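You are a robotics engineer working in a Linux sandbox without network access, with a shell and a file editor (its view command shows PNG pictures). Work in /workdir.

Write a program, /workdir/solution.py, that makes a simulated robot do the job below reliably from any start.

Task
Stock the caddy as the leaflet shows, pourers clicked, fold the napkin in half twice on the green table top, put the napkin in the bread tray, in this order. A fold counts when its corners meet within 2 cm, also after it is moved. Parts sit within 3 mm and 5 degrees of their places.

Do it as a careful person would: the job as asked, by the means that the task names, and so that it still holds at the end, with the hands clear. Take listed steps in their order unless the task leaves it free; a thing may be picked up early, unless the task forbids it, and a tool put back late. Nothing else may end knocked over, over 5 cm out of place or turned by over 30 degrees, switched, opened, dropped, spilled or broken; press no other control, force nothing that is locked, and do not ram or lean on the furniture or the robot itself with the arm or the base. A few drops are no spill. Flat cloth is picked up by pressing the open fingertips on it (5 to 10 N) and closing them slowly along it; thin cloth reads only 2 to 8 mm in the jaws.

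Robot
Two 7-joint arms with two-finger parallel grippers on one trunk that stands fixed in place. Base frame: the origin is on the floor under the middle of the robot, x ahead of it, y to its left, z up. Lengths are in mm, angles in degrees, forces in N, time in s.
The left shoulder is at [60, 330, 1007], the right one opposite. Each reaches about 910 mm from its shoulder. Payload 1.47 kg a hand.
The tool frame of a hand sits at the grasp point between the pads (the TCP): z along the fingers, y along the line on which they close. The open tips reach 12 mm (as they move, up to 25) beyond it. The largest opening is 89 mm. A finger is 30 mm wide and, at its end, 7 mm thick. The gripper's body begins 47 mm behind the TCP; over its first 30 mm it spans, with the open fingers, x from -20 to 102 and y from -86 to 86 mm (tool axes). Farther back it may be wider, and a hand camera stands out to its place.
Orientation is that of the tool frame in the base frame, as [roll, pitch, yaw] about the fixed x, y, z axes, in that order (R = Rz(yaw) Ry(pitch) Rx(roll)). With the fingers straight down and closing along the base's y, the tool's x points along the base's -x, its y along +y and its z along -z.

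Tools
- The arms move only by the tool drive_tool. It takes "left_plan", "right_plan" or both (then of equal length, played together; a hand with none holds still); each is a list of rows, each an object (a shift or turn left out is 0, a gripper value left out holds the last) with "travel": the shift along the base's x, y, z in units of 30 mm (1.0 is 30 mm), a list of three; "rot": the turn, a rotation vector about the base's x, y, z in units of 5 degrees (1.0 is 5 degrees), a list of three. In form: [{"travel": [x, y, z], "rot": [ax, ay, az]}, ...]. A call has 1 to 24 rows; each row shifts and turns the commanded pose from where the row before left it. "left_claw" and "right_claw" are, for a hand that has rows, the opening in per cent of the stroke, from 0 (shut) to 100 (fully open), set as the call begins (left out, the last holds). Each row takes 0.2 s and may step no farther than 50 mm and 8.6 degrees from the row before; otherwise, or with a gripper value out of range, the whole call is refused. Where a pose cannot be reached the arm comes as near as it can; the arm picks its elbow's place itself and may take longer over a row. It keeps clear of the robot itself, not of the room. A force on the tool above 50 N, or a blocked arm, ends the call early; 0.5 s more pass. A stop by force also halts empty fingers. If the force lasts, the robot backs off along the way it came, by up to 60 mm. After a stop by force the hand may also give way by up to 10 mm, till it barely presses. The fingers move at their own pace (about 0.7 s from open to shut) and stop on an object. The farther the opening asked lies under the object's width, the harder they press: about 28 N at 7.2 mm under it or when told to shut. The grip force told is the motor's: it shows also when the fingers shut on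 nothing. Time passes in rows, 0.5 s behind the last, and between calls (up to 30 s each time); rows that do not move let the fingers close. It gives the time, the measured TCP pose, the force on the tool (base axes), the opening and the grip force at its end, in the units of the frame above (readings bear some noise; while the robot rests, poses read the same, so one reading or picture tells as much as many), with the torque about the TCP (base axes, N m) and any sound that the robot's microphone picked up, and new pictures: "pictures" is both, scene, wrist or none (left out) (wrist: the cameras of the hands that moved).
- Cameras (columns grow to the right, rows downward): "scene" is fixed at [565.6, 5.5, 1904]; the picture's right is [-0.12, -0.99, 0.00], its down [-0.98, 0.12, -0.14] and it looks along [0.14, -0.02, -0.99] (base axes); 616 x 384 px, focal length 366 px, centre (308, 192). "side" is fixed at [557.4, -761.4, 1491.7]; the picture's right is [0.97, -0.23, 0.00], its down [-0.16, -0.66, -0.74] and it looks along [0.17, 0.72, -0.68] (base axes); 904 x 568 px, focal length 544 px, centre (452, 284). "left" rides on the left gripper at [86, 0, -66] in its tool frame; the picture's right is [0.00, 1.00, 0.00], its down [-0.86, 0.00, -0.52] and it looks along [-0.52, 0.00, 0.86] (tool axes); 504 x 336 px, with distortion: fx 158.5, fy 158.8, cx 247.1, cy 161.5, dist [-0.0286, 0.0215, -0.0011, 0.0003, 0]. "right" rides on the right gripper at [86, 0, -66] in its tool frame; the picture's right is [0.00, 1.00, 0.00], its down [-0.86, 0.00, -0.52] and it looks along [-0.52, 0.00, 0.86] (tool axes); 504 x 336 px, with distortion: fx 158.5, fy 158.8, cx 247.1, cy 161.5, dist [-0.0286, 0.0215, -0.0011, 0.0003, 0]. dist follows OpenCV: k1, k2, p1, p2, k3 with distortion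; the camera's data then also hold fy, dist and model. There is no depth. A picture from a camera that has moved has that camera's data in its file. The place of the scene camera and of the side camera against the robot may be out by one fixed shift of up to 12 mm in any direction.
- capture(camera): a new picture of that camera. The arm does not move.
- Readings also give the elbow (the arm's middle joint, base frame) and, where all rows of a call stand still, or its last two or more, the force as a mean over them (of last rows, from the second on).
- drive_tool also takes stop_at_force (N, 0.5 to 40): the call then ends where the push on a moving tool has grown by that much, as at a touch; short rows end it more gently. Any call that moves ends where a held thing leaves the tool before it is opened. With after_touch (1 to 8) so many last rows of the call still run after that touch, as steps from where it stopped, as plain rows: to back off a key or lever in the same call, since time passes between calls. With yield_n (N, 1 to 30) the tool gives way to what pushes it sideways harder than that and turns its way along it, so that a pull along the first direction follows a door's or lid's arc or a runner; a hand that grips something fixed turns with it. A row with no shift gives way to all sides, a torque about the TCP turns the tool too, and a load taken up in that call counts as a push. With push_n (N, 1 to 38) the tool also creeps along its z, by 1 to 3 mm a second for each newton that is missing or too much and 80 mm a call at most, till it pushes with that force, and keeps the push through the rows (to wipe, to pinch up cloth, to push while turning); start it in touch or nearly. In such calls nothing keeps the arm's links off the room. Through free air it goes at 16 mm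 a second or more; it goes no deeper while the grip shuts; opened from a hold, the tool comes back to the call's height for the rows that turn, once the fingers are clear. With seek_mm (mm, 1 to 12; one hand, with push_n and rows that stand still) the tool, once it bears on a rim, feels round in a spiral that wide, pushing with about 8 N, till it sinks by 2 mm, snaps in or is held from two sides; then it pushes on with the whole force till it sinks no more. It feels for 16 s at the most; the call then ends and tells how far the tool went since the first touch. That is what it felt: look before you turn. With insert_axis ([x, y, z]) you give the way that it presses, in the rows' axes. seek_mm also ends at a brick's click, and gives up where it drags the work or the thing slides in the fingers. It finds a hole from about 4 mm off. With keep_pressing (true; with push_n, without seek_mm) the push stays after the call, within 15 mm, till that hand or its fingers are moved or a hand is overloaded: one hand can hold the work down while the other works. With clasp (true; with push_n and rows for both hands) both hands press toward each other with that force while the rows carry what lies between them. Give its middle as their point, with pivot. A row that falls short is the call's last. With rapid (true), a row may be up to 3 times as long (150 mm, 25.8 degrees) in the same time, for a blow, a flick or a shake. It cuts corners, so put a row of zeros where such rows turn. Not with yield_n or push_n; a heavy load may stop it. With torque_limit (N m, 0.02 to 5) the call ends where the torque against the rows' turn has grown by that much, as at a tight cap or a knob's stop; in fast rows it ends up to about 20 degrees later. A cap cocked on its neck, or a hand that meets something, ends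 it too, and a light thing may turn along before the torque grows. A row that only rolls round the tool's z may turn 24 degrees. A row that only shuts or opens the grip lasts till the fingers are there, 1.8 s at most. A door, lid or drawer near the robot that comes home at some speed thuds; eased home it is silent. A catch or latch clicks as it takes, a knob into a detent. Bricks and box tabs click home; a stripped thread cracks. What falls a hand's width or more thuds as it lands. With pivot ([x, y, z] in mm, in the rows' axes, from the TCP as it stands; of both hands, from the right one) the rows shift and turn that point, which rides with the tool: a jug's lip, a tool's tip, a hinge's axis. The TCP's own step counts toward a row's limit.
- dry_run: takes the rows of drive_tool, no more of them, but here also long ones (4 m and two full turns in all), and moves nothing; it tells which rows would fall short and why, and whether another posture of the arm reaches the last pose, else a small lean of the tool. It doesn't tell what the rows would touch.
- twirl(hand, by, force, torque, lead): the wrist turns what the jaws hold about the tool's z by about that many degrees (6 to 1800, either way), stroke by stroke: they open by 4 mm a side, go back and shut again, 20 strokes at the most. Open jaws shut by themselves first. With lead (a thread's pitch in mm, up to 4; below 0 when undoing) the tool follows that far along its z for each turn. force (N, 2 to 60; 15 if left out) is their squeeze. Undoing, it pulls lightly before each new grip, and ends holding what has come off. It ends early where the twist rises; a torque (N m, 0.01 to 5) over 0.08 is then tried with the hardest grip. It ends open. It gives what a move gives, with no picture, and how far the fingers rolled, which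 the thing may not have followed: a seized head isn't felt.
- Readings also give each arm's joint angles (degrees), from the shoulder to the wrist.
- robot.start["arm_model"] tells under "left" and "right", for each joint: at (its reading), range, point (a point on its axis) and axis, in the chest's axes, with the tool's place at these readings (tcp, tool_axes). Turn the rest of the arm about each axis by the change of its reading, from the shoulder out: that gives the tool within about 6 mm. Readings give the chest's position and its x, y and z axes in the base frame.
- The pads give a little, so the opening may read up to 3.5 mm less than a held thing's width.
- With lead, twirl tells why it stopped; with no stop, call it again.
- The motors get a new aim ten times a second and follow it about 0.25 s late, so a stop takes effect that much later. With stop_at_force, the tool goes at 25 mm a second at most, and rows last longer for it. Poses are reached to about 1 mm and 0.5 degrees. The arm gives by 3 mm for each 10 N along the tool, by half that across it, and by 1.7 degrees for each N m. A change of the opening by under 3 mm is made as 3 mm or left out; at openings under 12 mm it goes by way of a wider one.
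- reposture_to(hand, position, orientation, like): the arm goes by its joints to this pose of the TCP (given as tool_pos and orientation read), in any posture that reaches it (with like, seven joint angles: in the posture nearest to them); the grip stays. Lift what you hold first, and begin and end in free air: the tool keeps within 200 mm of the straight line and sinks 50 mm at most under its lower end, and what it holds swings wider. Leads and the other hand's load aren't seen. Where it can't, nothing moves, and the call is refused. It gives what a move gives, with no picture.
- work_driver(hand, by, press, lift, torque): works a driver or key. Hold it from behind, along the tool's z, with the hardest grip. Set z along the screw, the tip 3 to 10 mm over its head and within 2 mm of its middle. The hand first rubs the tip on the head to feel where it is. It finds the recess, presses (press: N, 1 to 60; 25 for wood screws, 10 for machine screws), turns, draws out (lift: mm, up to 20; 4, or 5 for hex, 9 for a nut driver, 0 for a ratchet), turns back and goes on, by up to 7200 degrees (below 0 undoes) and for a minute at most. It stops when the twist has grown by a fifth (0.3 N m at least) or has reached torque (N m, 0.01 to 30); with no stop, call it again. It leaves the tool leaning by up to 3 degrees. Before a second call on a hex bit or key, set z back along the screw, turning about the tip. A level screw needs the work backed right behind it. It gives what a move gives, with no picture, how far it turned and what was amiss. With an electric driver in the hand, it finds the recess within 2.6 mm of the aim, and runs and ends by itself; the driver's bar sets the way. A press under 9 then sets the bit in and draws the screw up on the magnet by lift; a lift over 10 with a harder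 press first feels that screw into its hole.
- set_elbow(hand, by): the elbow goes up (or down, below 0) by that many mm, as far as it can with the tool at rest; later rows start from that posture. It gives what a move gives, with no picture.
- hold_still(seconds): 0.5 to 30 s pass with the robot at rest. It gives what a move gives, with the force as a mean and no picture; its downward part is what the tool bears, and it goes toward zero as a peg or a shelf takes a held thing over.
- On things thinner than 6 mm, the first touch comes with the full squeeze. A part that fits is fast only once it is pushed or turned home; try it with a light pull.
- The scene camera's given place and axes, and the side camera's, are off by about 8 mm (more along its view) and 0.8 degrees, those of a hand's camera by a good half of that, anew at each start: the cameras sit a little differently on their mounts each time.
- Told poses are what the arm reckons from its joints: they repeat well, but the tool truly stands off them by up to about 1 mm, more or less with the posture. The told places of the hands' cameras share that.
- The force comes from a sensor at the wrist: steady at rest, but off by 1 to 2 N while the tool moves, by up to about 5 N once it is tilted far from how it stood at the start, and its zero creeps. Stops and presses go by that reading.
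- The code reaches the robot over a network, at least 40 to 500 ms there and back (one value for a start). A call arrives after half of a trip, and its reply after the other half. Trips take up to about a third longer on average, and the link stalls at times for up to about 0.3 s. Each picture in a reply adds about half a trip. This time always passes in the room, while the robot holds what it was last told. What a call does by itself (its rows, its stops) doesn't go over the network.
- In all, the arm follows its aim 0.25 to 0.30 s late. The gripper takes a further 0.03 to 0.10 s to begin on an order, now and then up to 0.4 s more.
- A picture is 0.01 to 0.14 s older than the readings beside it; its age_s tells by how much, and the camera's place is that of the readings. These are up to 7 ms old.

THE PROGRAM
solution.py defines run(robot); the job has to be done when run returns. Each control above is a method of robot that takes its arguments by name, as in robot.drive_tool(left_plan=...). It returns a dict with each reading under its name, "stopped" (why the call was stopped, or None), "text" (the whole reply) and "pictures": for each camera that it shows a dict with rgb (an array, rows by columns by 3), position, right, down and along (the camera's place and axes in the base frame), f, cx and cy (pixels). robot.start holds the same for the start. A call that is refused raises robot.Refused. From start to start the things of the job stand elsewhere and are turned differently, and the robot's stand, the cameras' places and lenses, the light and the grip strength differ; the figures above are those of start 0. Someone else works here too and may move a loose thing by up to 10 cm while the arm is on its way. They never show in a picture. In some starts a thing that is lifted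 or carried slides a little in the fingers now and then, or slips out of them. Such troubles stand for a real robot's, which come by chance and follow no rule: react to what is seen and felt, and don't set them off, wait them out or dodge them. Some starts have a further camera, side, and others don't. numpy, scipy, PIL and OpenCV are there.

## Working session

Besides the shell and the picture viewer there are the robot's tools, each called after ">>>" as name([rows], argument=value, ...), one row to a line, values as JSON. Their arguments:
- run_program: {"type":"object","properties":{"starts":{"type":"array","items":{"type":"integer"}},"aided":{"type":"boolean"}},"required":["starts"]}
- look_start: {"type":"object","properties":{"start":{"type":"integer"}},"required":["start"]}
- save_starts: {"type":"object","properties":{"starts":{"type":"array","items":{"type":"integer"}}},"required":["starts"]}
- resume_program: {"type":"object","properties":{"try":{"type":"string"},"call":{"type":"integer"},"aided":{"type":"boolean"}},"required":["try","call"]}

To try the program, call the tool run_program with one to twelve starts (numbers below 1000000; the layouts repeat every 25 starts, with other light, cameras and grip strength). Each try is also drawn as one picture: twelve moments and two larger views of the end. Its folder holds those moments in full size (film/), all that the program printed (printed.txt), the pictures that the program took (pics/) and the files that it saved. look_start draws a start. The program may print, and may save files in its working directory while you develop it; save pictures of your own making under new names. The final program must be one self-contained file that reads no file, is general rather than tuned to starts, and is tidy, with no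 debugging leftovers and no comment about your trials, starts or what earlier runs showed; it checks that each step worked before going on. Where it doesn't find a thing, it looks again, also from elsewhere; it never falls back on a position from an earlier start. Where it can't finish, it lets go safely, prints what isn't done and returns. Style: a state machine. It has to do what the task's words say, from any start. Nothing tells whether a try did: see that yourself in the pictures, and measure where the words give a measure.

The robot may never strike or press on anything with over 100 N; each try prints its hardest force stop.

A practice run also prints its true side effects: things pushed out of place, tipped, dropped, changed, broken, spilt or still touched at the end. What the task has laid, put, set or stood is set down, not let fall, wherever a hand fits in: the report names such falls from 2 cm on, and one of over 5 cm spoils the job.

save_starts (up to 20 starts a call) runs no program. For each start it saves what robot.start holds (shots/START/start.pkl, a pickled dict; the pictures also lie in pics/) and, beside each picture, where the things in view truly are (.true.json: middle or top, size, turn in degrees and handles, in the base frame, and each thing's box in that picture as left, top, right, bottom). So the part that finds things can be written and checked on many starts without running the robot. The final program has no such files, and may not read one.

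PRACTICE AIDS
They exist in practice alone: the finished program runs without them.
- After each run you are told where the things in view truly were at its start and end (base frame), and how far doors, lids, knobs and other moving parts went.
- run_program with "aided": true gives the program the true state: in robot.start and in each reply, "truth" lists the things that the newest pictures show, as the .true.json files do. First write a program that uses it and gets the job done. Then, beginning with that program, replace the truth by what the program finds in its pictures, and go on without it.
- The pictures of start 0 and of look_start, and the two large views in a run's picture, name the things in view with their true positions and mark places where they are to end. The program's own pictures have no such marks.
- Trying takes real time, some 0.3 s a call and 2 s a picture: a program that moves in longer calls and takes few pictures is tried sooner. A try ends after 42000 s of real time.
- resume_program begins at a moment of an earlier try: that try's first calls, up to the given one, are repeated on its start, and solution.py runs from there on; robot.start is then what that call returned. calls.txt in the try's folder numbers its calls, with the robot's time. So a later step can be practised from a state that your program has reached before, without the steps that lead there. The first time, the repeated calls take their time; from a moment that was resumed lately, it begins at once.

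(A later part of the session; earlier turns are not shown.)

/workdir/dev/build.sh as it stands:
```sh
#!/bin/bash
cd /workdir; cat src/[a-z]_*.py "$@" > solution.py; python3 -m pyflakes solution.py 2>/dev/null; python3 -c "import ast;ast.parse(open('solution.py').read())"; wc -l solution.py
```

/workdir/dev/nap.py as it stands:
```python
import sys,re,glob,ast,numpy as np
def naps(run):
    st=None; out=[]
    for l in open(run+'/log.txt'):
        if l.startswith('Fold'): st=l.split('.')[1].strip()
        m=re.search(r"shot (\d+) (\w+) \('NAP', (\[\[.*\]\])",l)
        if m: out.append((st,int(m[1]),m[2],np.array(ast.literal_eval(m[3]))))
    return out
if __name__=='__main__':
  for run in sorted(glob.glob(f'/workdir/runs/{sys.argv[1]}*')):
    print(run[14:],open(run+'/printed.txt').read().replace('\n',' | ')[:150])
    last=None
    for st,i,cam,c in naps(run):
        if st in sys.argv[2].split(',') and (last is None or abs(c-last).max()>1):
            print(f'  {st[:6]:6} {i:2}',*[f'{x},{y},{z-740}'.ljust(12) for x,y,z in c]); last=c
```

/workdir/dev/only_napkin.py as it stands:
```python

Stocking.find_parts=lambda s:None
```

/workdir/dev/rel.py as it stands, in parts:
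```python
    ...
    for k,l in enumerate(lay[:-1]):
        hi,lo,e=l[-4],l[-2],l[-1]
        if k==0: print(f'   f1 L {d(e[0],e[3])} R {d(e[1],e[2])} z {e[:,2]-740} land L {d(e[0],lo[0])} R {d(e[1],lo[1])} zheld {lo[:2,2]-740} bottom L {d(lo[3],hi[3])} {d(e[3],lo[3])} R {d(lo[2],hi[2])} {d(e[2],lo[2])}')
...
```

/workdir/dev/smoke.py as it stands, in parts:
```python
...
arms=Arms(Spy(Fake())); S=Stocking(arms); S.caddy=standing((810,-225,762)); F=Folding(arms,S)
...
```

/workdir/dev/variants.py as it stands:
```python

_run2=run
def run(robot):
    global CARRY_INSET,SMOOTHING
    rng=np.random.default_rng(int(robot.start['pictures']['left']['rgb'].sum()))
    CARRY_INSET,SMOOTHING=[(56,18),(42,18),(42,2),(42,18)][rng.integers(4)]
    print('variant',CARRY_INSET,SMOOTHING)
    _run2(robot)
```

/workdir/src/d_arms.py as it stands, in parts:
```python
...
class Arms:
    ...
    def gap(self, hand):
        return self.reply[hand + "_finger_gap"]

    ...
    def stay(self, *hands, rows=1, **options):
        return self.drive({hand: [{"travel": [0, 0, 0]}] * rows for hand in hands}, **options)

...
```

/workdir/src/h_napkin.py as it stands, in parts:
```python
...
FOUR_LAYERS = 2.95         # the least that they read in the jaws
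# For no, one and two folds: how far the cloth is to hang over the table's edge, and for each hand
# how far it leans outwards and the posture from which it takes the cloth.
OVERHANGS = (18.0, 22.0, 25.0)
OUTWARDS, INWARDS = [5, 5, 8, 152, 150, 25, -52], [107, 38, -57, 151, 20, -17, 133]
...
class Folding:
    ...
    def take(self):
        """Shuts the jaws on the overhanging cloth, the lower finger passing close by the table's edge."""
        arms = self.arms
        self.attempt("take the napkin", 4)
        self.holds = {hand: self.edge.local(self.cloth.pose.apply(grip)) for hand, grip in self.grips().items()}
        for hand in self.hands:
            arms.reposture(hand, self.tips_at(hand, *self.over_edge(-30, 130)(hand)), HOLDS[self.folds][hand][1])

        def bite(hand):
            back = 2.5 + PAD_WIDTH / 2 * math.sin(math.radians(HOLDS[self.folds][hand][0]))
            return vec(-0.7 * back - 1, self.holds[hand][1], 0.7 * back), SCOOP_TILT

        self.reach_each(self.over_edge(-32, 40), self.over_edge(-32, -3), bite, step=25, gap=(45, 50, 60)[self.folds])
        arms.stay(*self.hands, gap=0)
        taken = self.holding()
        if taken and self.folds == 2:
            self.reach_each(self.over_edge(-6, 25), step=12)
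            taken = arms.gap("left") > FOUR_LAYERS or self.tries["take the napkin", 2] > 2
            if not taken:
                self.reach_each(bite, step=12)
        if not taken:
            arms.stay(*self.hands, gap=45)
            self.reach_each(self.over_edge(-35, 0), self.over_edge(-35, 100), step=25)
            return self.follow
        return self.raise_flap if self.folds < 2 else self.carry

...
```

```bash
cd /workdir; python3 - <<'E'
def sub(f,a,b):
    s=open(f).read(); assert s.count(a)==1,(f,a[:50],s.count(a)); open(f,'w').write(s.replace(a,b))
F='src/h_napkin.py'
sub(F,'OVERHANGS = (18.0, 22.0, 25.0)','OVERHANGS = (18.0, 22.0, 23.0)')
sub(F,'''        arms.stay(*self.hands, gap=0)
        taken''','''        arms.stay(*self.hands, gap=0)
        for _ in range(2):
            bunched = [hand for hand in self.hands if arms.gap(hand) > BUNCHED]
            if bunched:
                arms.stay(*bunched, gap=32)
                arms.stay(*bunched, gap=0)
        taken''')
sub(F,'''# For no, one''','''BUNCHED = 7.5              # a greater reading tells of a crumple between the pads
# For no, one''')
E
dev/build.sh dev/keep_on.py dev/hook.py dev/only_napkin.py dev/variants.py; python3 dev/smoke.py | tail -3
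```

```text
1777 solution.py
Folding.take l0[449,55,888] l8[476,55,760] l1[476,55,760] l2[473,55,783] 
Folding.carry l10[584,55,966] l20[847,450,967] l1[847,450,967] l21[692,381,779] l1[692,381,779] l3[706,394,779] l1[706,394,779] l1[706,394,779] l10[686,387,919] 
Folding.check l1[686,387,960] l0[520,220,1020] l7[630,440,939]
```

>>> run_program(starts=[55,63,64,65,66,67,68,69,71,72,73,74], aided=true)

```text
start 55: the program ran to its end; ended at 127 s after 78 calls; force stops 0; side effects: none; picture: runs/019_start55/film.png
truly, at the start (base frame, mm): oil bottle middle [689.0, -120.0, 790.0], turned -99.0 degrees; number stand middle [696.0, -189.0, 800.0], turned -60.0 degrees; vinegar bottle middle [741.0, -389.0, 790.0], turned -87.0 degrees; salt shaker middle [604.0, -99.0, 772.0], turned -99.0 degrees; toothpick pot middle [635.0, -391.0, 767.0], turned -84.0 degrees; pepper shaker middle [622.0, -223.0, 772.0], turned -94.0 degrees; toothpick cover middle [611.0, -289.0, 756.0], turned -111.0 degrees; table number middle [562.0, -402.0, 769.0], turned -117.0 degrees; pourer middle [547.0, -144.0, 760.0], turned -106.0 degrees; pourer middle [602.0, -173.0, 760.0], turned -99.0 degrees; napkin middle [735.0, 99.0, 740.0], its own corners [[561.0, 279.0, 741.0], [559.0, -65.0, 741.0], [900.0, -73.0, 741.0], [903.0, 270.0, 741.0]], 100% lying open; green table top top [925.0, 100.0, 740.0], turned -90.0 degrees; bread tray top [751.0, 496.0, 746.0], turned -60.0 degrees; cruet caddy middle [810.0, -225.0, 751.0], turned -90.0 degrees
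truly, at the end (base frame, mm): oil bottle middle [689.0, -120.0, 790.0], turned -99.0 degrees; number stand middle [696.0, -189.0, 800.0], turned -60.0 degrees; vinegar bottle middle [741.0, -389.0, 790.0], turned -87.0 degrees; salt shaker middle [604.0, -99.0, 772.0], turned -99.0 degrees; toothpick pot middle [635.0, -391.0, 767.0], turned -84.0 degrees; pepper shaker middle [622.0, -223.0, 772.0], turned -94.0 degrees; toothpick cover middle [611.0, -289.0, 756.0], turned -111.0 degrees; table number middle [562.0, -402.0, 769.0], turned -117.0 degrees; pourer middle [547.0, -144.0, 760.0], turned -106.0 degrees; pourer middle [602.0, -173.0, 760.0], turned -99.0 degrees; napkin middle [658.0, 87.0, 742.0], its own corners [[729.0, 264.0, 742.0], [748.0, -74.0, 742.0], [747.0, -80.0, 741.0], [728.0, 263.0, 741.0]], 53% lying open; green table top top [925.0, 100.0, 740.0], turned -90.0 degrees; bread tray top [751.0, 496.0, 746.0], turned -60.0 degrees; cruet caddy middle [810.0, -225.0, 751.0], turned -90.0 degrees
0s variant 42 18
38s done
124s Not done: could not find the napkin as it should lie

start 63: the program ran to its end; ended at 260 s after 160 calls; force stops 0; side effects: none; picture: runs/019_start63/film.png
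truly, at the start (base frame, mm): oil bottle middle [700.0, -143.0, 790.0], turned -111.0 degrees; number stand middle [684.0, -271.0, 800.0], turned -73.0 degrees; vinegar bottle middle [765.0, -389.0, 790.0], turned -76.0 degrees; salt shaker middle [609.0, -176.0, 772.0], turned -76.0 degrees; toothpick pot middle [671.0, -409.0, 767.0], turned -113.0 degrees; pepper shaker middle [695.0, -334.0, 772.0], turned -78.0 degrees; toothpick cover middle [621.0, -336.0, 756.0], turned -88.0 degrees; table number middle [597.0, -433.0, 769.0], turned -75.0 degrees; pourer middle [605.0, -88.0, 760.0], turned -118.0 degrees; pourer middle [550.0, -86.0, 760.0], turned -119.0 degrees; napkin middle [735.0, 99.0, 740.0], its own corners [[561.0, 279.0, 741.0], [559.0, -65.0, 741.0], [900.0, -73.0, 741.0], [903.0, 270.0, 741.0]], 100% lying open; green table top top [925.0, 100.0, 740.0], turned -90.0 degrees; bread tray top [677.0, 437.0, 746.0], turned -84.0 degrees
truly, at the end (base frame, mm): oil bottle middle [700.0, -143.0, 790.0], turned -111.0 degrees; number stand middle [684.0, -271.0, 800.0], turned -73.0 degrees; vinegar bottle middle [765.0, -389.0, 790.0], turned -76.0 degrees; salt shaker middle [609.0, -176.0, 772.0], turned -76.0 degrees; toothpick pot middle [671.0, -409.0, 767.0], turned -113.0 degrees; pepper shaker middle [695.0, -334.0, 772.0], turned -78.0 degrees; toothpick cover middle [621.0, -336.0, 756.0], turned -88.0 degrees; table number middle [597.0, -433.0, 769.0], turned -75.0 degrees; pourer middle [601.0, -93.0, 760.0], turned -108.0 degrees; pourer middle [545.0, -89.0, 760.0], turned -101.0 degrees; napkin middle [673.0, 438.0, 752.0], its own corners [[601.0, 350.0, 748.0], [603.0, 356.0, 749.0], [600.0, 358.0, 750.0], [603.0, 352.0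, 747.0]], 25% lying open; green table top top [925.0, 100.0, 740.0], turned -90.0 degrees; bread tray top [677.0, 437.0, 746.0], turned -84.0 degrees; bread tray middle [677.0, 437.0, 757.0], turned -84.0 degrees
0s variant 42 18
36s done
258s done

start 64: the program ran to its end; ended at 248 s after 152 calls; force stops 0; side effects: none; picture: runs/019_start64/film.png
truly, at the start (base frame, mm): oil bottle middle [693.0, -115.0, 790.0], turned -101.0 degrees; number stand middle [692.0, -208.0, 800.0], turned -109.0 degrees; vinegar bottle middle [682.0, -349.0, 790.0], turned -114.0 degrees; salt shaker middle [607.0, -142.0, 772.0], turned -66.0 degrees; toothpick pot middle [621.0, -372.0, 767.0], turned -94.0 degrees; pepper shaker middle [612.0, -232.0, 772.0], turned -103.0 degrees; toothpick cover middle [601.0, -301.0, 756.0], turned -84.0 degrees; table number middle [541.0, -374.0, 769.0], turned -95.0 degrees; pourer middle [593.0, -88.0, 760.0], turned -78.0 degrees; pourer middle [538.0, -229.0, 760.0], turned -81.0 degrees; napkin middle [735.0, 99.0, 740.0], its own corners [[561.0, 279.0, 741.0], [559.0, -65.0, 741.0], [900.0, -73.0, 741.0], [903.0, 270.0, 741.0]], 100% lying open; green table top top [925.0, 100.0, 740.0], turned -90.0 degrees; bread tray top [754.0, 460.0, 746.0], turned -67.0 degrees; bread tray middle [754.0, 460.0, 757.0], turned -67.0 degrees
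truly, at the end (base frame, mm): oil bottle middle [693.0, -115.0, 790.0], turned -101.0 degrees; number stand middle [692.0, -208.0, 800.0], turned -109.0 degrees; vinegar bottle middle [682.0, -349.0, 790.0], turned -114.0 degrees; salt shaker middle [607.0, -142.0, 772.0], turned -66.0 degrees; toothpick pot middle [621.0, -372.0, 767.0], turned -94.0 degrees; pepper shaker middle [612.0, -232.0, 772.0], turned -103.0 degrees; toothpick cover middle [601.0, -301.0, 756.0], turned -84.0 degrees; table number middle [541.0, -374.0, 769.0], turned -95.0 degrees; pourer middle [586.0, -93.0, 760.0], turned -54.0 degrees; pourer middle [538.0, -229.0, 760.0], turned -81.0 degrees; napkin middle [664.0, 75.0, 745.0], its own corners [[740.0, -11.0, 741.0], [735.0, -17.0, 742.0], [730.0, -18.0, 743.0], [734.0, -10.0, 741.0]], 28% lying open; green table top top [925.0, 100.0, 740.0], turned -90.0 degrees; bread tray top [754.0, 460.0, 746.0], turned -67.0 degrees; cruet caddy middle [810.0, -225.0, 751.0], turned -90.0 degrees
0s variant 56 18
34s done
226s The napkin has left the jaws.
246s Not done: could not find the napkin as it should lie

start 65: the program ran to its end; ended at 242 s after 158 calls; force stops 0; side effects: none; picture: runs/019_start65/film.png
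truly, at the start (base frame, mm): oil bottle middle [703.0, -136.0, 790.0], turned -79.0 degrees; number stand middle [675.0, -276.0, 800.0], turned -81.0 degrees; vinegar bottle middle [748.0, -394.0, 790.0], turned -117.0 degrees; salt shaker middle [676.0, -212.0, 772.0], turned -83.0 degrees; toothpick pot middle [631.0, -344.0, 767.0], turned -103.0 degrees; pepper shaker middle [604.0, -222.0, 772.0], turned -90.0 degrees; toothpick cover middle [543.0, -237.0, 756.0], turned -89.0 degrees; table number middle [630.0, -424.0, 769.0], turned -102.0 degrees; pourer middle [568.0, -134.0, 760.0], turned -60.0 degrees; pourer middle [613.0, -154.0, 760.0], turned -94.0 degrees; napkin middle [735.0, 99.0, 740.0], its own corners [[561.0, 279.0, 741.0], [559.0, -65.0, 741.0], [900.0, -73.0, 741.0], [903.0, 270.0, 741.0]], 100% lying open; green table top top [925.0, 100.0, 740.0], turned -90.0 degrees; bread tray top [686.0, 413.0, 746.0], turned -93.0 degrees; bread tray middle [686.0, 413.0, 757.0], turned -93.0 degrees
truly, at the end (base frame, mm): oil bottle middle [704.0, -137.0, 790.0], turned -79.0 degrees; number stand middle [675.0, -276.0, 800.0], turned -81.0 degrees; vinegar bottle middle [748.0, -394.0, 790.0], turned -117.0 degrees; salt shaker middle [676.0, -212.0, 772.0], turned -83.0 degrees; toothpick pot middle [631.0, -344.0, 767.0], turned -103.0 degrees; pepper shaker middle [604.0, -222.0, 772.0], turned -90.0 degrees; toothpick cover middle [543.0, -237.0, 756.0], turned -89.0 degrees; table number middle [630.0, -424.0, 769.0], turned -102.0 degrees; pourer middle [568.0, -134.0, 760.0], turned -60.0 degrees; pourer middle [613.0, -154.0, 760.0], turned -94.0 degrees; napkin middle [674.0, 407.0, 752.0], its own corners [[591.0, 339.0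, 748.0], [594.0, 340.0, 749.0], [592.0, 345.0, 753.0], [585.0, 339.0, 747.0]], 25% lying open; green table top top [925.0, 100.0, 740.0], turned -90.0 degrees; bread tray top [686.0, 413.0, 746.0], turned -93.0 degrees; bread tray middle [686.0, 413.0, 757.0], turned -93.0 degrees
0s variant 42 18
35s done
241s done

start 66: the program ran to its end; ended at 423 s after 244 calls; force stops 1, the hardest at 75 N; side effects: none; picture: runs/019_start66/film.png
truly, at the start (base frame, mm): oil bottle middle [696.0, -167.0, 790.0], turned -82.0 degrees; number stand middle [701.0, -303.0, 800.0], turned -102.0 degrees; vinegar bottle middle [702.0, -368.0, 790.0], turned -98.0 degrees; salt shaker middle [700.0, -103.0, 772.0], turned -82.0 degrees; toothpick pot middle [625.0, -230.0, 767.0], turned -74.0 degrees; pepper shaker middle [608.0, -146.0, 772.0], turned -53.0 degrees; toothpick cover middle [637.0, -313.0, 756.0], turned -106.0 degrees; table number middle [573.0, -319.0, 769.0], turned -71.0 degrees; pourer middle [526.0, -80.0, 760.0], turned -85.0 degrees; pourer middle [548.0, -260.0, 760.0], turned -58.0 degrees; napkin middle [735.0, 99.0, 740.0], its own corners [[561.0, 279.0, 741.0], [559.0, -65.0, 741.0], [900.0, -73.0, 741.0], [903.0, 270.0, 741.0]], 100% lying open; green table top top [925.0, 100.0, 740.0], turned -90.0 degrees; bread tray top [754.0, 486.0, 746.0], turned -60.0 degrees; cruet caddy middle [810.0, -225.0, 751.0], turned -90.0 degrees
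truly, at the end (base frame, mm): oil bottle middle [696.0, -167.0, 790.0], turned -82.0 degrees; number stand middle [701.0, -303.0, 800.0], turned -102.0 degrees; vinegar bottle middle [702.0, -368.0, 790.0], turned -98.0 degrees; salt shaker middle [803.0, -91.0, 772.0], turned -92.0 degrees; toothpick pot middle [625.0, -230.0, 767.0], turned -74.0 degrees; pepper shaker middle [608.0, -146.0, 772.0], turned -53.0 degrees; toothpick cover middle [637.0, -313.0, 756.0], turned -106.0 degrees; table number middle [573.0, -319.0, 769.0], turned -71.0 degrees; pourer middle [514.0, -89.0, 760.0], turned -46.0 degrees; pourer middle [548.0, -260.0, 760.0], turned -58.0 degrees; napkin middle [757.0, 483.0, 755.0], its own corners [[709.0, 367.0, 747.0], [708.0, 373.0, 748.0], [680.0, 388.0, 747.0], [858.0, 479.0, 747.0]], 26% lying open; green table top top [925.0, 100.0, 740.0], turned -90.0 degrees; bread tray top [750.0, 485.0, 746.0], turned -61.0 degrees; bread tray middle [750.0, 485.0, 757.0], turned -61.0 degrees
0s variant 56 18
39s done
421s done

start 67: the program ran to its end; ended at 271 s after 159 calls; force stops 0; side effects: none; picture: runs/019_start67/film.png
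truly, at the start (base frame, mm): oil bottle middle [695.0, -109.0, 790.0], turned -76.0 degrees; number stand middle [706.0, -224.0, 800.0], turned -67.0 degrees; vinegar bottle middle [687.0, -322.0, 790.0], turned -97.0 degrees; salt shaker middle [632.0, -168.0, 772.0], turned -88.0 degrees; toothpick pot middle [614.0, -329.0, 767.0], turned -100.0 degrees; pepper shaker middle [619.0, -238.0, 772.0], turned -94.0 degrees; toothpick cover middle [550.0, -249.0, 756.0], turned -86.0 degrees; table number middle [551.0, -360.0, 769.0], turned -76.0 degrees; pourer middle [625.0, -117.0, 760.0], turned -71.0 degrees; pourer middle [543.0, -99.0, 760.0], turned -125.0 degrees; napkin middle [735.0, 99.0, 740.0], its own corners [[561.0, 279.0, 741.0], [559.0, -65.0, 741.0], [900.0, -73.0, 741.0], [903.0, 270.0, 741.0]], 100% lying open; green table top top [925.0, 100.0, 740.0], turned -90.0 degrees; bread tray top [691.0, 455.0, 746.0], turned -103.0 degrees
truly, at the end (base frame, mm): oil bottle middle [696.0, -110.0, 790.0], turned -76.0 degrees; number stand middle [706.0, -224.0, 800.0], turned -67.0 degrees; vinegar bottle middle [687.0, -322.0, 790.0], turned -97.0 degrees; salt shaker middle [632.0, -168.0, 772.0], turned -88.0 degrees; toothpick pot middle [614.0, -329.0, 767.0], turned -100.0 degrees; pepper shaker middle [619.0, -238.0, 772.0], turned -94.0 degrees; toothpick cover middle [550.0, -249.0, 756.0], turned -86.0 degrees; table number middle [551.0, -360.0, 769.0], turned -76.0 degrees; pourer middle [625.0, -117.0, 760.0], turned -71.0 degrees; pourer middle [543.0, -99.0, 760.0], turned -125.0 degrees; napkin middle [681.0, 451.0, 750.0], its own corners [[586.0, 393.0, 747.0], [595.0, 390.0, 753.0], [591.0, 392.0, 756.0], [587.0, 393.0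, 747.0]], 26% lying open; green table top top [925.0, 100.0, 740.0], turned -90.0 degrees; bread tray top [691.0, 455.0, 746.0], turned -103.0 degrees; bread tray middle [691.0, 455.0, 757.0], turned -103.0 degrees
0s variant 42 18
37s done
269s done

start 68: the program ran to its end; ended at 317 s after 183 calls; force stops 0; side effects: none; picture: runs/019_start68/film.png
truly, at the start (base frame, mm): oil bottle middle [679.0, -146.0, 790.0], turned -103.0 degrees; number stand middle [694.0, -293.0, 800.0], turned -74.0 degrees; vinegar bottle middle [738.0, -375.0, 790.0], turned -56.0 degrees; salt shaker middle [608.0, -149.0, 772.0], turned -88.0 degrees; toothpick pot middle [602.0, -289.0, 767.0], turned -90.0 degrees; pepper shaker middle [691.0, -212.0, 772.0], turned -112.0 degrees; toothpick cover middle [669.0, -375.0, 756.0], turned -104.0 degrees; table number middle [675.0, -444.0, 769.0], turned -87.0 degrees; pourer middle [533.0, -68.0, 760.0], turned -66.0 degrees; pourer middle [539.0, -129.0, 760.0], turned -91.0 degrees; napkin middle [735.0, 99.0, 740.0], its own corners [[561.0, 279.0, 741.0], [559.0, -65.0, 741.0], [900.0, -73.0, 741.0], [903.0, 270.0, 741.0]], 100% lying open; green table top top [925.0, 100.0, 740.0], turned -90.0 degrees; bread tray top [742.0, 435.0, 746.0], turned -90.0 degrees
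truly, at the end (base frame, mm): oil bottle middle [679.0, -146.0, 790.0], turned -103.0 degrees; number stand middle [694.0, -293.0, 800.0], turned -74.0 degrees; vinegar bottle middle [738.0, -375.0, 790.0], turned -56.0 degrees; salt shaker middle [608.0, -149.0, 772.0], turned -88.0 degrees; toothpick pot middle [602.0, -289.0, 767.0], turned -90.0 degrees; pepper shaker middle [691.0, -212.0, 772.0], turned -112.0 degrees; toothpick cover middle [669.0, -375.0, 756.0], turned -104.0 degrees; table number middle [675.0, -444.0, 769.0], turned -87.0 degrees; pourer middle [506.0, -86.0, 760.0], turned 13.0 degrees; pourer middle [539.0, -129.0, 760.0], turned -91.0 degrees; napkin middle [737.0, 434.0, 750.0], its own corners [[654.0, 359.0, 747.0], [661.0, 354.0, 747.0], [659.0, 360.0, 751.0], [656.0, 358.0, 747.0]], 26% lying open; green table top top [925.0, 100.0, 740.0], turned -90.0 degrees; bread tray top [742.0, 435.0, 746.0], turned -90.0 degrees; bread tray middle [742.0, 435.0, 757.0], turned -90.0 degrees
0s variant 42 18
39s done
315s done

start 69: the program ran to its end; ended at 303 s after 170 calls; force stops 0; side effects: none; picture: runs/019_start69/film.png
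truly, at the start (base frame, mm): oil bottle middle [707.0, -167.0, 790.0], turned -91.0 degrees; number stand middle [689.0, -260.0, 800.0], turned -76.0 degrees; vinegar bottle middle [716.0, -377.0, 790.0], turned -94.0 degrees; salt shaker middle [645.0, -97.0, 772.0], turned -64.0 degrees; toothpick pot middle [610.0, -215.0, 767.0], turned -88.0 degrees; pepper shaker middle [673.0, -319.0, 772.0], turned -88.0 degrees; toothpick cover middle [537.0, -256.0, 756.0], turned -93.0 degrees; table number middle [607.0, -357.0, 769.0], turned -92.0 degrees; pourer middle [588.0, -133.0, 760.0], turned -125.0 degrees; pourer middle [602.0, -269.0, 760.0], turned -55.0 degrees; napkin middle [735.0, 99.0, 740.0], its own corners [[561.0, 279.0, 741.0], [559.0, -65.0, 741.0], [900.0, -73.0, 741.0], [903.0, 270.0, 741.0]], 100% lying open; green table top top [925.0, 100.0, 740.0], turned -90.0 degrees; bread tray top [734.0, 463.0, 746.0], turned -76.0 degrees; cruet caddy middle [810.0, -225.0, 751.0], turned -90.0 degrees
truly, at the end (base frame, mm): oil bottle middle [707.0, -167.0, 790.0], turned -91.0 degrees; number stand middle [689.0, -260.0, 800.0], turned -76.0 degrees; vinegar bottle middle [716.0, -377.0, 790.0], turned -94.0 degrees; salt shaker middle [645.0, -97.0, 772.0], turned -64.0 degrees; toothpick pot middle [610.0, -215.0, 767.0], turned -88.0 degrees; pepper shaker middle [673.0, -319.0, 772.0], turned -88.0 degrees; toothpick cover middle [537.0, -256.0, 756.0], turned -93.0 degrees; table number middle [607.0, -357.0, 769.0], turned -92.0 degrees; pourer middle [588.0, -133.0, 760.0], turned -125.0 degrees; pourer middle [602.0, -269.0, 760.0], turned -55.0 degrees; napkin middle [732.0, 463.0, 750.0], its own corners [[668.0, 371.0, 747.0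], [671.0, 367.0, 748.0], [665.0, 374.0, 749.0], [675.0, 370.0, 747.0]], 27% lying open; green table top top [925.0, 100.0, 740.0], turned -90.0 degrees; bread tray top [734.0, 463.0, 746.0], turned -76.0 degrees; bread tray middle [734.0, 463.0, 757.0], turned -76.0 degrees
0s variant 42 2
40s done
301s done

start 71: the program ran to its end; ended at 252 s after 148 calls; force stops 0; side effects: none; picture: runs/019_start71/film.png
truly, at the start (base frame, mm): oil bottle middle [677.0, -123.0, 790.0], turned -106.0 degrees; number stand middle [688.0, -194.0, 800.0], turned -112.0 degrees; vinegar bottle middle [676.0, -311.0, 790.0], turned -64.0 degrees; salt shaker middle [608.0, -147.0, 772.0], turned -71.0 degrees; toothpick pot middle [651.0, -396.0, 767.0], turned -113.0 degrees; pepper shaker middle [610.0, -234.0, 772.0], turned -72.0 degrees; toothpick cover middle [594.0, -306.0, 756.0], turned -92.0 degrees; table number middle [580.0, -414.0, 769.0], turned -83.0 degrees; pourer middle [557.0, -84.0, 760.0], turned -78.0 degrees; pourer middle [534.0, -239.0, 760.0], turned -86.0 degrees; napkin middle [735.0, 99.0, 740.0], its own corners [[561.0, 279.0, 741.0], [559.0, -65.0, 741.0], [900.0, -73.0, 741.0], [903.0, 270.0, 741.0]], 100% lying open; green table top top [925.0, 100.0, 740.0], turned -90.0 degrees; bread tray top [697.0, 461.0, 746.0], turned -79.0 degrees
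truly, at the end (base frame, mm): oil bottle middle [677.0, -124.0, 790.0], turned -106.0 degrees; number stand middle [688.0, -194.0, 800.0], turned -112.0 degrees; vinegar bottle middle [676.0, -311.0, 790.0], turned -64.0 degrees; salt shaker middle [608.0, -147.0, 772.0], turned -71.0 degrees; toothpick pot middle [651.0, -396.0, 767.0], turned -113.0 degrees; pepper shaker middle [610.0, -234.0, 772.0], turned -72.0 degrees; toothpick cover middle [594.0, -306.0, 756.0], turned -92.0 degrees; table number middle [580.0, -414.0, 769.0], turned -83.0 degrees; pourer middle [552.0, -89.0, 760.0], turned -65.0 degrees; pourer middle [534.0, -239.0, 760.0], turned -86.0 degrees; napkin middle [695.0, 458.0, 751.0], its own corners [[624.0, 368.0, 747.0], [625.0, 366.0, 749.0], [623.0, 379.0, 750.0], [640.0, 364.0, 747.0]], 26% lying open; green table top top [925.0, 100.0, 740.0], turned -90.0 degrees; bread tray top [697.0, 461.0, 746.0], turned -79.0 degrees; bread tray middle [697.0, 461.0, 757.0], turned -79.0 degrees
0s variant 42 18
37s done
250s done

start 72: the program ran to its end; ended at 111 s after 76 calls; force stops 0; side effects: none; picture: runs/019_start72/film.png
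truly, at the start (base frame, mm): oil bottle middle [679.0, -138.0, 790.0], turned -94.0 degrees; number stand middle [690.0, -244.0, 800.0], turned -118.0 degrees; vinegar bottle middle [701.0, -324.0, 790.0], turned -123.0 degrees; salt shaker middle [602.0, -106.0, 772.0], turned -82.0 degrees; toothpick pot middle [632.0, -295.0, 767.0], turned -98.0 degrees; pepper shaker middle [605.0, -195.0, 772.0], turned -95.0 degrees; toothpick cover middle [580.0, -258.0, 756.0], turned -90.0 degrees; table number middle [596.0, -360.0, 769.0], turned -99.0 degrees; pourer middle [538.0, -15.0, 760.0], turned -65.0 degrees; pourer middle [545.0, -112.0, 760.0], turned -92.0 degrees; napkin middle [735.0, 99.0, 740.0], its own corners [[561.0, 279.0, 741.0], [559.0, -65.0, 741.0], [900.0, -73.0, 741.0], [903.0, 270.0, 741.0]], 100% lying open; green table top top [925.0, 100.0, 740.0], turned -90.0 degrees; bread tray top [686.0, 449.0, 746.0], turned -59.0 degrees; cruet caddy middle [810.0, -225.0, 751.0], turned -90.0 degrees
truly, at the end (base frame, mm): oil bottle middle [679.0, -138.0, 790.0], turned -94.0 degrees; number stand middle [690.0, -244.0, 800.0], turned -118.0 degrees; vinegar bottle middle [701.0, -324.0, 790.0], turned -123.0 degrees; salt shaker middle [602.0, -106.0, 772.0], turned -82.0 degrees; toothpick pot middle [632.0, -295.0, 767.0], turned -98.0 degrees; pepper shaker middle [605.0, -195.0, 772.0], turned -95.0 degrees; toothpick cover middle [580.0, -258.0, 756.0], turned -90.0 degrees; table number middle [596.0, -360.0, 769.0], turned -99.0 degrees; pourer middle [116.0, -183.0, 55.0], turned -14.0 degrees; pourer middle [545.0, -112.0, 760.0], turned -92.0 degrees; napkin middle [657.0, 80.0, 742.0], its own corners [[735.0, 255.0, 742.0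], [740.0, -85.0, 742.0], [743.0, -88.0, 741.0], [731.0, 255.0, 741.0]], 52% lying open; green table top top [925.0, 100.0, 740.0], turned -90.0 degrees; bread tray top [686.0, 449.0, 746.0], turned -59.0 degrees; cruet caddy middle [810.0, -225.0, 751.0], turned -90.0 degrees
0s variant 42 18
33s done
109s Not done: could not find the napkin as it should lie

start 73: the program ran to its end; ended at 281 s after 164 calls; force stops 0; side effects: none; picture: runs/019_start73/film.png
truly, at the start (base frame, mm): oil bottle middle [687.0, -143.0, 790.0], turned -113.0 degrees; number stand middle [676.0, -231.0, 800.0], turned -83.0 degrees; vinegar bottle middle [697.0, -352.0, 790.0], turned -99.0 degrees; salt shaker middle [613.0, -178.0, 772.0], turned -104.0 degrees; toothpick pot middle [611.0, -369.0, 767.0], turned -95.0 degrees; pepper shaker middle [619.0, -235.0, 772.0], turned -90.0 degrees; toothpick cover middle [598.0, -308.0, 756.0], turned -104.0 degrees; table number middle [539.0, -239.0, 769.0], turned -103.0 degrees; pourer middle [593.0, -98.0, 760.0], turned -52.0 degrees; pourer middle [531.0, -132.0, 760.0], turned -82.0 degrees; napkin middle [735.0, 99.0, 740.0], its own corners [[561.0, 279.0, 741.0], [559.0, -65.0, 741.0], [900.0, -73.0, 741.0], [903.0, 270.0, 741.0]], 100% lying open; green table top top [925.0, 100.0, 740.0], turned -90.0 degrees; bread tray top [659.0, 433.0, 746.0], turned -99.0 degrees
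truly, at the end (base frame, mm): oil bottle middle [687.0, -143.0, 790.0], turned -113.0 degrees; number stand middle [676.0, -231.0, 800.0], turned -83.0 degrees; vinegar bottle middle [697.0, -352.0, 790.0], turned -99.0 degrees; salt shaker middle [613.0, -178.0, 772.0], turned -104.0 degrees; toothpick pot middle [611.0, -369.0, 767.0], turned -95.0 degrees; pepper shaker middle [619.0, -235.0, 772.0], turned -90.0 degrees; toothpick cover middle [598.0, -308.0, 756.0], turned -104.0 degrees; table number middle [539.0, -239.0, 769.0], turned -103.0 degrees; pourer middle [594.0, -99.0, 760.0], turned -54.0 degrees; pourer middle [531.0, -132.0, 760.0], turned -82.0 degrees; napkin middle [656.0, 81.0, 742.0], its own corners [[815.0, -20.0, 741.0], [483.0, 26.0, 742.0], [484.0, 24.0, 741.0], [817.0, -16.0, 741.0]], 52% lying open; green table top top [925.0, 100.0, 740.0], turned -90.0 degrees; bread tray top [659.0, 433.0, 746.0], turned -99.0 degrees; bread tray middle [659.0, 433.0, 757.0], turned -99.0 degrees
0s variant 42 2
34s done
280s Not done: could not take the napkin

start 74: the program ran to its end; ended at 255 s after 160 calls; force stops 0; side effects: none; picture: runs/019_start74/film.png
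truly, at the start (base frame, mm): oil bottle middle [673.0, -163.0, 790.0], turned -103.0 degrees; number stand middle [684.0, -276.0, 800.0], turned -118.0 degrees; vinegar bottle middle [740.0, -361.0, 790.0], turned -101.0 degrees; salt shaker middle [601.0, -146.0, 772.0], turned -91.0 degrees; toothpick pot middle [625.0, -377.0, 767.0], turned -117.0 degrees; pepper shaker middle [610.0, -236.0, 772.0], turned -97.0 degrees; toothpick cover middle [624.0, -299.0, 756.0], turned -82.0 degrees; table number middle [549.0, -386.0, 769.0], turned -112.0 degrees; pourer middle [527.0, -134.0, 760.0], turned -80.0 degrees; pourer middle [531.0, -213.0, 760.0], turned -78.0 degrees; napkin middle [735.0, 99.0, 740.0], its own corners [[561.0, 279.0, 741.0], [559.0, -65.0, 741.0], [900.0, -73.0, 741.0], [903.0, 270.0, 741.0]], 100% lying open; green table top top [925.0, 100.0, 740.0], turned -90.0 degrees; bread tray top [750.0, 485.0, 746.0], turned -67.0 degrees
truly, at the end (base frame, mm): oil bottle middle [673.0, -163.0, 790.0], turned -103.0 degrees; number stand middle [684.0, -276.0, 800.0], turned -118.0 degrees; vinegar bottle middle [740.0, -361.0, 790.0], turned -101.0 degrees; salt shaker middle [601.0, -146.0, 772.0], turned -91.0 degrees; toothpick pot middle [625.0, -377.0, 767.0], turned -117.0 degrees; pepper shaker middle [610.0, -236.0, 772.0], turned -97.0 degrees; toothpick cover middle [624.0, -299.0, 756.0], turned -82.0 degrees; table number middle [549.0, -386.0, 769.0], turned -112.0 degrees; pourer middle [527.0, -134.0, 760.0], turned -80.0 degrees; pourer middle [531.0, -213.0, 760.0], turned -78.0 degrees; napkin middle [753.0, 478.0, 755.0], its own corners [[700.0, 382.0, 748.0], [706.0, 381.0, 748.0], [701.0, 385.0, 750.0], [706.0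, 383.0, 747.0]], 23% lying open; green table top top [925.0, 100.0, 740.0], turned -90.0 degrees; bread tray top [750.0, 485.0, 746.0], turned -67.0 degrees; bread tray middle [750.0, 485.0, 757.0], turned -67.0 degrees
0s variant 42 2
35s done
254s done
```

```bash
cd /workdir; sed -i 's/hi,lo,e=l\[-4\],l\[-2\],l\[-1\]/hi,lo,e=l[-4],l[-2],l[-1]/' dev/rel.py; python3 dev/rel.py 019; for r in runs/019*; do echo -n "${r:5} "; awk '/^Folding/{s=$1;k=0} s=="Folding.take" && / 1  \[/ {for(i=1;i<=NF;i++) if($i=="gap") printf "%s%s ", $3,$(i+1)}' $r/log.txt; echo; done
```

```text
55 42 18 124s Not done: could not find the napkin as it should lie
   f1 L 1,1 R 1,6 z [2 2 1 1] land L 20,3 R 18,6 zheld [26 25] bottom L -5,0 0,0 R 2,0 0,0
63 42 18 
   f1 L 0,0 R -2,4 z [2 2 1 1] land L 21,3 R 16,3 zheld [25 24] bottom L -4,-1 1,0 R 2,0 0,0
   f2 vs3: 0 0,-2 1 -7,-2 2 -8,-5 spread 10 land 17,-2 17,-1 zheld [30 30] bottom 5,1 0,0
   carry: taken 19 z [27 30 37 20] x [478 479 478 479] then [17, 19, 19, 8]
64 56 18 226s The napkin has left the jaws. | 246s Not done: could not find the napkin as it should lie
   f1 L -2,1 R -2,5 z [1 3 1 1] land L 21,4 R 16,1 zheld [28 27] bottom L 0,-1 0,0 R 2,-1 0,0
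   f2 vs3: 0 5,-1 1 -38,5 2 -38,5 spread 71 land 20,-10 20,-10 zheld [93 90] bottom 0,0 0,0
65 42 18 
   f1 L 2,-2 R -7,1 z [1 2 1 1] land L 19,3 R 19,4 zheld [24 23] bottom L -7,-1 0,0 R 7,1 0,0
   f2 vs3: 0 -2,-2 1 -4,-3 2 -9,-9 spread 13 land 27,-3 22,-2 zheld [36 36] bottom 12,4 0,0
   carry: taken 14 z [27 30 33 22] x [475 475 474 474] then [12, 14, 24, 11]
66 56 18 
   f1 L 31,-12 R -6,-21 z [1 4 1 1] land L 59,3 R 34,-3 zheld [34 72] bottom L -2,1 0,0 R 9,13 1,-4
   f2 vs3: 0 -12,-33 1 -11,-42 2 -30,-49 spread 57 land 33,-5 14,-1 zheld [40 23] bottom 9,5 0,0
   carry: taken 75 z [14 18 35  1] x [476 470 461 512] then [251, 191, 180, 200]
67 42 18 
   f1 L 2,-1 R -5,3 z [1 2 1 1] land L 20,2 R 19,2 zheld [26 25] bottom L -5,0 0,0 R 4,1 0,0
   f2 vs3: 0 -1,-3 1 -2,4 2 -3,1 spread 7 land 19,-6 18,-3 zheld [37 37] bottom 1,0 0,0
   carry: taken 42 z [28 33 39  1] x [470 480 478 483] then [41, 38, 34, 11]
68 42 18 
   f1 L 4,0 R -4,4 z [2 7 1 1] land L 21,3 R 16,3 zheld [26 25] bottom L -5,-2 0,0 R 3,0 0,0
   f2 vs3: 0 -1,-5 1 1,-3 2 -4,-6 spread 8 land 28,-2 23,-2 zheld [32 31] bottom 4,1 0,0
   carry: taken 16 z [29 28 35 19] x [473 474 476 475] then [16, 16, 16, 9]
69 42 2 
   f1 L 6,-1 R -1,2 z [1 2 1 1] land L 24,0 R 17,1 zheld [24 25] bottom L -5,-1 1,-1 R 1,0 0,0
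   f2 vs3: 0 -1,-6 1 3,2 2 -4,-2 spread 9 land 30,0 23,-2 zheld [32 31] bottom 5,1 0,0
   carry: taken 21 z [32 32 38 17] x [474 475 474 473] then [20, 21, 19, 11]
71 42 18 
   f1 L 14,-7 R 2,0 z [7 2 1 1] land L 43,-5 R 19,1 zheld [26 26] bottom L 7,-5 0,1 R 1,-1 0,0
   f2 vs3: 0 -6,-20 1 -4,-18 2 -15,-17 spread 23 land 33,0 22,-2 zheld [34 31] bottom 8,2 0,0
   carry: taken 23 z [26 31 31 15] x [475 473 475 483] then [23, 23, 22, 23]
72 42 18 109s Not done: could not find the napkin as it should lie
   f1 L 4,0 R -3,3 z [2 2 1 1] land L 20,4 R 17,1 zheld [29 25] bottom L -5,0 0,0 R 1,1 0,0
73 42 2 280s Not done: could not take the napkin
   f1 L 4,-2 R -1,2 z [1 2 1 1] land L 22,1 R 16,2 zheld [25 25] bottom L -6,-2 0,0 R 2,0 0,0
74 42 2 
   f1 L 4,0 R -3,3 z [2 2 1 1] land L 20,3 R 18,2 zheld [27 24] bottom L -8,-1 0,0 R 6,1 0,0
   f2 vs3: 0 -1,-5 1 0,-3 2 -4,-6 spread 8 land 21,-2 18,-2 zheld [32 31] bottom 3,0 0,0
   carry: taken 16 z [26 31 36 20] x [471 477 477 476] then [17, 16, 16, 7]
019_start55 l1.6 r1.6 
019_start63 l1.5 r1.5 l1.9 r1.9 l3.3 
019_start64 l1.6 r1.6 l0.0 r2.0 l45.2 r44.9 l1.2 r2.0 
019_start65 l1.6 r1.6 l2.0 r2.0 l4.4 
019_start66 l1.7 r1.7 l0.0 r1.7 l44.7 r45.1 l1.7 r2.3 l2.1 l44.7 l2.1 l44.7 l4.0 
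019_start67 l1.6 r1.6 l2.0 r2.0 l4.4 
019_start68 l1.6 r11.2 r31.7 r1.6 l1.9 r1.9 l3.2 
019_start69 l1.5 r1.5 l2.1 r2.1 l3.9 
019_start71 l1.5 r1.5 l2.0 r2.0 l3.5 
019_start72 l1.6 r1.6 
019_start73 l1.6 r1.6 l0.0 r2.0 l44.8 r45.6 l0.0 r2.0 l44.8 r44.8 l0.0 r2.0 l45.2 r44.8 l0.0 r2.0 l44.8 r44.8 l30.0 r30.0 
019_start74 l1.6 r1.6 l2.0 r2.0 l3.2 
```

```bash
cd /workdir; head -12 runs/019_start55/log.txt | cut -c1-150; for s in 55 72; do grep "cloth" runs/019_start$s/log.txt | cut -c1-170; done; grep -n "stopped\|force" runs/019_start66/log.txt | cut -c1-260; grep "^Fold" runs/019_start66/log.txt | cut -c9- | tr '\n' ' '; echo; grep "^Fold" runs/019_start73/log.txt | cut -c9- | tr '\n' ' '
```

```text
PRINT variant 42 18
Stocking.begin number stand
  #1 3.7 l 0  [479.6, 330.1, 1079.7] F [0.0, -0.2, 0.0] gap 88.8  
  #2 reposture_to REFUSED it found no way there; nothing moved
  #3 5.1 r 0  [522.2, -300.3, 1061.9] F [0.1, 0.2, -0.1] gap 88.8  
  #4 9.0 r 0  [480.3, -330.3, 1079.9] F [-0.1, 0.1, 0.0] gap 88.8  
Stocking.calibrate_right number stand
  #5 11.0 r 6  [639.9, -249.2, 1048.7] F [0.3, 0.2, -0.2] gap 88.8  
  #6 shot 0 right
    caddy [ 813.53 -226.67  757.87] 179.76 171 312
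    caddy [ 814.18 -225.74  757.87] -0.25 288 312
  #7 13.5 r 5  [764.3, -225.8, 922.5] F [0.6, 0.5, -0.2] gap 88.8  
    cloth [733.18 103.06 740.63] -0.28 [343.78 345.51] [[558.0, 281.0], [556.0, -65.0], [901.0, 273.0], [900.0, -72.0]]
    cloth [661.12  39.39 742.63] 92.83 [394.29 163.85] [[592.0, -187.0], [749.0, -76.0], [562.0, 257.0], [727.0, 266.0]]
    cloth [659.94  61.4  742.63] 92.91 [375.32 164.62] [[589.0, -145.0], [749.0, -78.0], [561.0, 259.0], [727.0, 267.0]]
    cloth [659.4   67.66 742.63] 92.92 [371.96 170.11] [[581.0, -135.0], [749.0, -78.0], [558.0, 262.0], [728.0, 267.0]]
    cloth [738.21  99.91 740.44] -0.84 [348.38 348.79] [[562.0, 281.0], [557.0, -68.0], [911.0, 269.0], [905.0, -80.0]]
    cloth [660.65  45.   742.44] 90.0 [382.75 159.75] [[593.0, -165.0], [745.0, -92.0], [572.0, 254.0], [739.0, 256.0]]
    cloth [661.03  50.99 742.44] 90.6 [378.61 164.82] [[586.0, -154.0], [745.0, -92.0], [569.0, 255.0], [740.0, 256.0]]
    cloth [661.57  57.48 742.44] 90.93 [375.13 169.67] [[579.0, -145.0], [746.0, -91.0], [568.0, 258.0], [740.0, 257.0]]
99:  #62 108.5 l 3  [684.0, 229.0, 793.3] F [0.6, 0.2, 0.3] gap 1.7 stopped in row 3 (right hand): the force on the tool passed its limit at 75 N (the readings are from after the  [8, 42, 2, 85, -1, 52, 105] 27.5
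100:  #62 108.5 r 3  [733.3, -71.9, 826.0] F [0.6, -0.4, -0.1] gap 1.7 stopped in row 3 (right hand): the force on the tool passed its limit at 75 N (the readings are from after the  [37, 67, -39, 45, 36, 74, 93] 27.9
begin  measure  slide  follow  take  raise_flap  lay_flap  measure  turn  follow  turn  follow  take  follow  turn  follow  turn  follow  take  raise_flap  lay_flap  measure  turn  follow  take  follow  turn  follow  take  follow  turn  follow  take  carry  check  
begin  measure  slide  follow  take  raise_flap  lay_flap  measure  turn  follow  turn  follow  take  follow  turn  follow  take  follow  turn  follow  take  follow  take  follow  take  
```

```bash
cd /workdir; for s in 73 64 74 63; do echo == $s; awk '/^Folding.lay_flap/{k=1} k' runs/019_start$s/log.txt | grep "^Fold\|NAP\|follow\|cloth\|holds" | grep -v "^Folding.lay\|^Folding.meas" | sed -n 6,19p | cut -c1-175; done
```

```text
== 73
  #63 shot 19 right ('NAP', [[687, 254, 790], [710, -84, 790], [745, -83, 741], [730, 260, 741]], 0.53, 791.0)
  #66 shot 20 left ('NAP', [[706, 255, 765], [730, -83, 765], [747, -83, 741], [724, 258, 741]], 0.51, 766.0)
  #69 shot 21 side ('NAP', [[728, 256, 741], [746, -81, 742], [747, -83, 741], [724, 258, 741]], 0.51, 759.0)
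  #73 shot 22 left ('NAP', [[728, 256, 741], [746, -81, 742], [747, -83, 741], [724, 258, 741]], 0.51, 759.0)
    cloth [658.07  72.68 742.17] 93.23 [352.76 165.6 ] [[583.0, -112.0], [748.0, -81.0], [561.0, 251.0], [725.0, 260.0]]
Folding.turn 
  #79 shot 23 side ('NAP', [[816, -11, 741], [482, 19, 742], [480, 17, 740], [819, -8, 741]], 0.52, 759.0)
Folding.follow 
  #83 shot 24 left ('NAP', [[816, -11, 741], [482, 19, 742], [480, 17, 740], [819, -8, 741]], 0.52, 759.0)
    follow [640.85  83.9  742.17] -5.04 miss [-1.03 -0.54  0.  ] 2.21 [[469.0, 185.0], [475.0, 17.0], [831.0, 155.0], [816.0, -9.0]]
Folding.turn 
  #89 shot 25 side ('NAP', [[816, -13, 741], [482, 23, 742], [480, 21, 740], [819, -10, 741]], 0.53, 759.0)
Folding.follow 
  #92 shot 26 left ('NAP', [[816, -13, 741], [482, 23, 742], [480, 21, 740], [819, -10, 741]], 0.53, 759.0)
== 64
  #62 shot 19 right ('NAP', [[695, 257, 792], [698, -80, 791], [744, -81, 741], [737, 263, 741]], 0.56, 792.0)
  #65 shot 20 left ('NAP', [[714, 259, 768], [728, -78, 767], [746, -82, 741], [737, 262, 741]], 0.54, 768.0)
  #68 shot 21 side ('NAP', [[735, 263, 741], [744, -77, 743], [746, -82, 741], [737, 262, 741]], 0.54, 759.0)
  #72 shot 22 left ('NAP', [[735, 263, 741], [744, -77, 743], [746, -82, 741], [737, 262, 741]], 0.54, 759.0)
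    cloth [663.71  75.85 742.82] 90.65 [357.58 170.68] [[577.0, -109.0], [749.0, -83.0], [571.0, 259.0], [740.0, 264.0]]
Folding.turn 
  #79 shot 23 side ('NAP', [[824, -5, 741], [486, 25, 742], [481, 23, 741], [822, -6, 741]], 0.53, 757.0)
Folding.follow 
  #83 shot 24 left ('NAP', [[824, -5, 741], [486, 25, 742], [481, 23, 741], [822, -6, 741]], 0.53, 757.0)
    follow [647.94  88.1  742.82] -5.85 miss [3.06 0.2  0.  ] 1.79 [[475.0, 196.0], [480.0, 22.0], [840.0, 160.0], [826.0, -9.0]]
Folding.turn 
  #89 shot 25 side ('NAP', [[822, -8, 741], [486, 25, 742], [481, 23, 741], [820, -9, 741]], 0.53, 757.0)
Folding.follow 
  #92 shot 26 left ('NAP', [[822, -8, 741], [486, 25, 742], [481, 23, 741], [820, -9, 741]], 0.53, 757.0)
== 74
  #61 shot 19 right ('NAP', [[691, 259, 792], [704, -79, 789], [739, -81, 741], [734, 263, 741]], 0.54, 792.0)
  #64 shot 20 left ('NAP', [[710, 259, 767], [724, -79, 764], [745, -80, 741], [726, 262, 741]], 0.53, 767.0)
  #67 shot 21 side ('NAP', [[730, 262, 742], [742, -77, 742], [745, -80, 741], [726, 262, 741]], 0.53, 758.0)
  #71 shot 22 left ('NAP', [[730, 262, 742], [742, -77, 742], [745, -80, 741], [726, 262, 741]], 0.53, 758.0)
    cloth [657.24  84.69 742.58] 91.65 [348.72 168.94] [[574.0, -95.0], [745.0, -81.0], [564.0, 258.0], [730.0, 263.0]]
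Folding.turn 
  #77 shot 23 side ('NAP', [[820, 7, 742], [483, 16, 742], [479, 13, 739], [820, 11, 741]], 0.53, 758.0)
Folding.follow 
  #81 shot 24 left ('NAP', [[820, 7, 742], [483, 16, 742], [479, 13, 739], [820, 11, 741]], 0.53, 758.0)
    follow [645.9   90.43 742.58] -1.67 miss [-0.08 -1.77  0.  ] 1.59 [[471.0, 184.0], [475.0, 12.0], [825.0, 174.0], [819.0, 7.0]]
Folding.take 
  #86 shot 25 side ('NAP', [[820, 7, 742], [487, 17, 752], [488, 14, 750], [820, 11, 741]], 0.52, 758.0)
    holds [-24.26 166.94   3.  ] [-20.43  29.38   3.  ]
Folding.raise_flap 
== 63
  #62 shot 19 right ('NAP', [[689, 257, 790], [706, -83, 787], [742, -83, 741], [732, 261, 741]], 0.54, 790.0)
  #65 shot 20 left ('NAP', [[708, 257, 765], [726, -82, 764], [744, -83, 741], [728, 260, 741]], 0.53, 765.0)
  #68 shot 21 side ('NAP', [[729, 260, 742], [742, -79, 742], [744, -83, 741], [729, 260, 741]], 0.53, 757.0)
  #72 shot 22 left ('NAP', [[729, 260, 742], [742, -79, 742], [744, -83, 741], [729, 260, 741]], 0.53, 757.0)
    cloth [657.66  73.66 743.19] 91.67 [345.98 167.46] [[574.0, -95.0], [743.0, -83.0], [563.0, 253.0], [728.0, 260.0]]
Folding.turn 
  #78 shot 23 side ('NAP', [[822, 11, 742], [486, 6, 742], [486, 2, 741], [822, 12, 741]], 0.52, 757.0)
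Folding.follow 
  #82 shot 24 left ('NAP', [[822, 11, 742], [486, 6, 742], [486, 2, 741], [822, 12, 741]], 0.52, 757.0)
    follow [637.06  86.36 743.19] 0.45 miss [ 1.63 -2.53  0.  ] 2.76 [[470.0, 174.0], [478.0, 4.0], [819.0, 177.0], [821.0, 12.0]]
Folding.turn 
  #89 shot 25 side ('NAP', [[821, 6, 742], [484, 12, 742], [483, 8, 741], [820, 7, 741]], 0.52, 757.0)
Folding.follow 
  #92 shot 26 left ('NAP', [[821, 6, 742], [484, 12, 742], [483, 8, 741], [820, 7, 741]], 0.52, 757.0)
```

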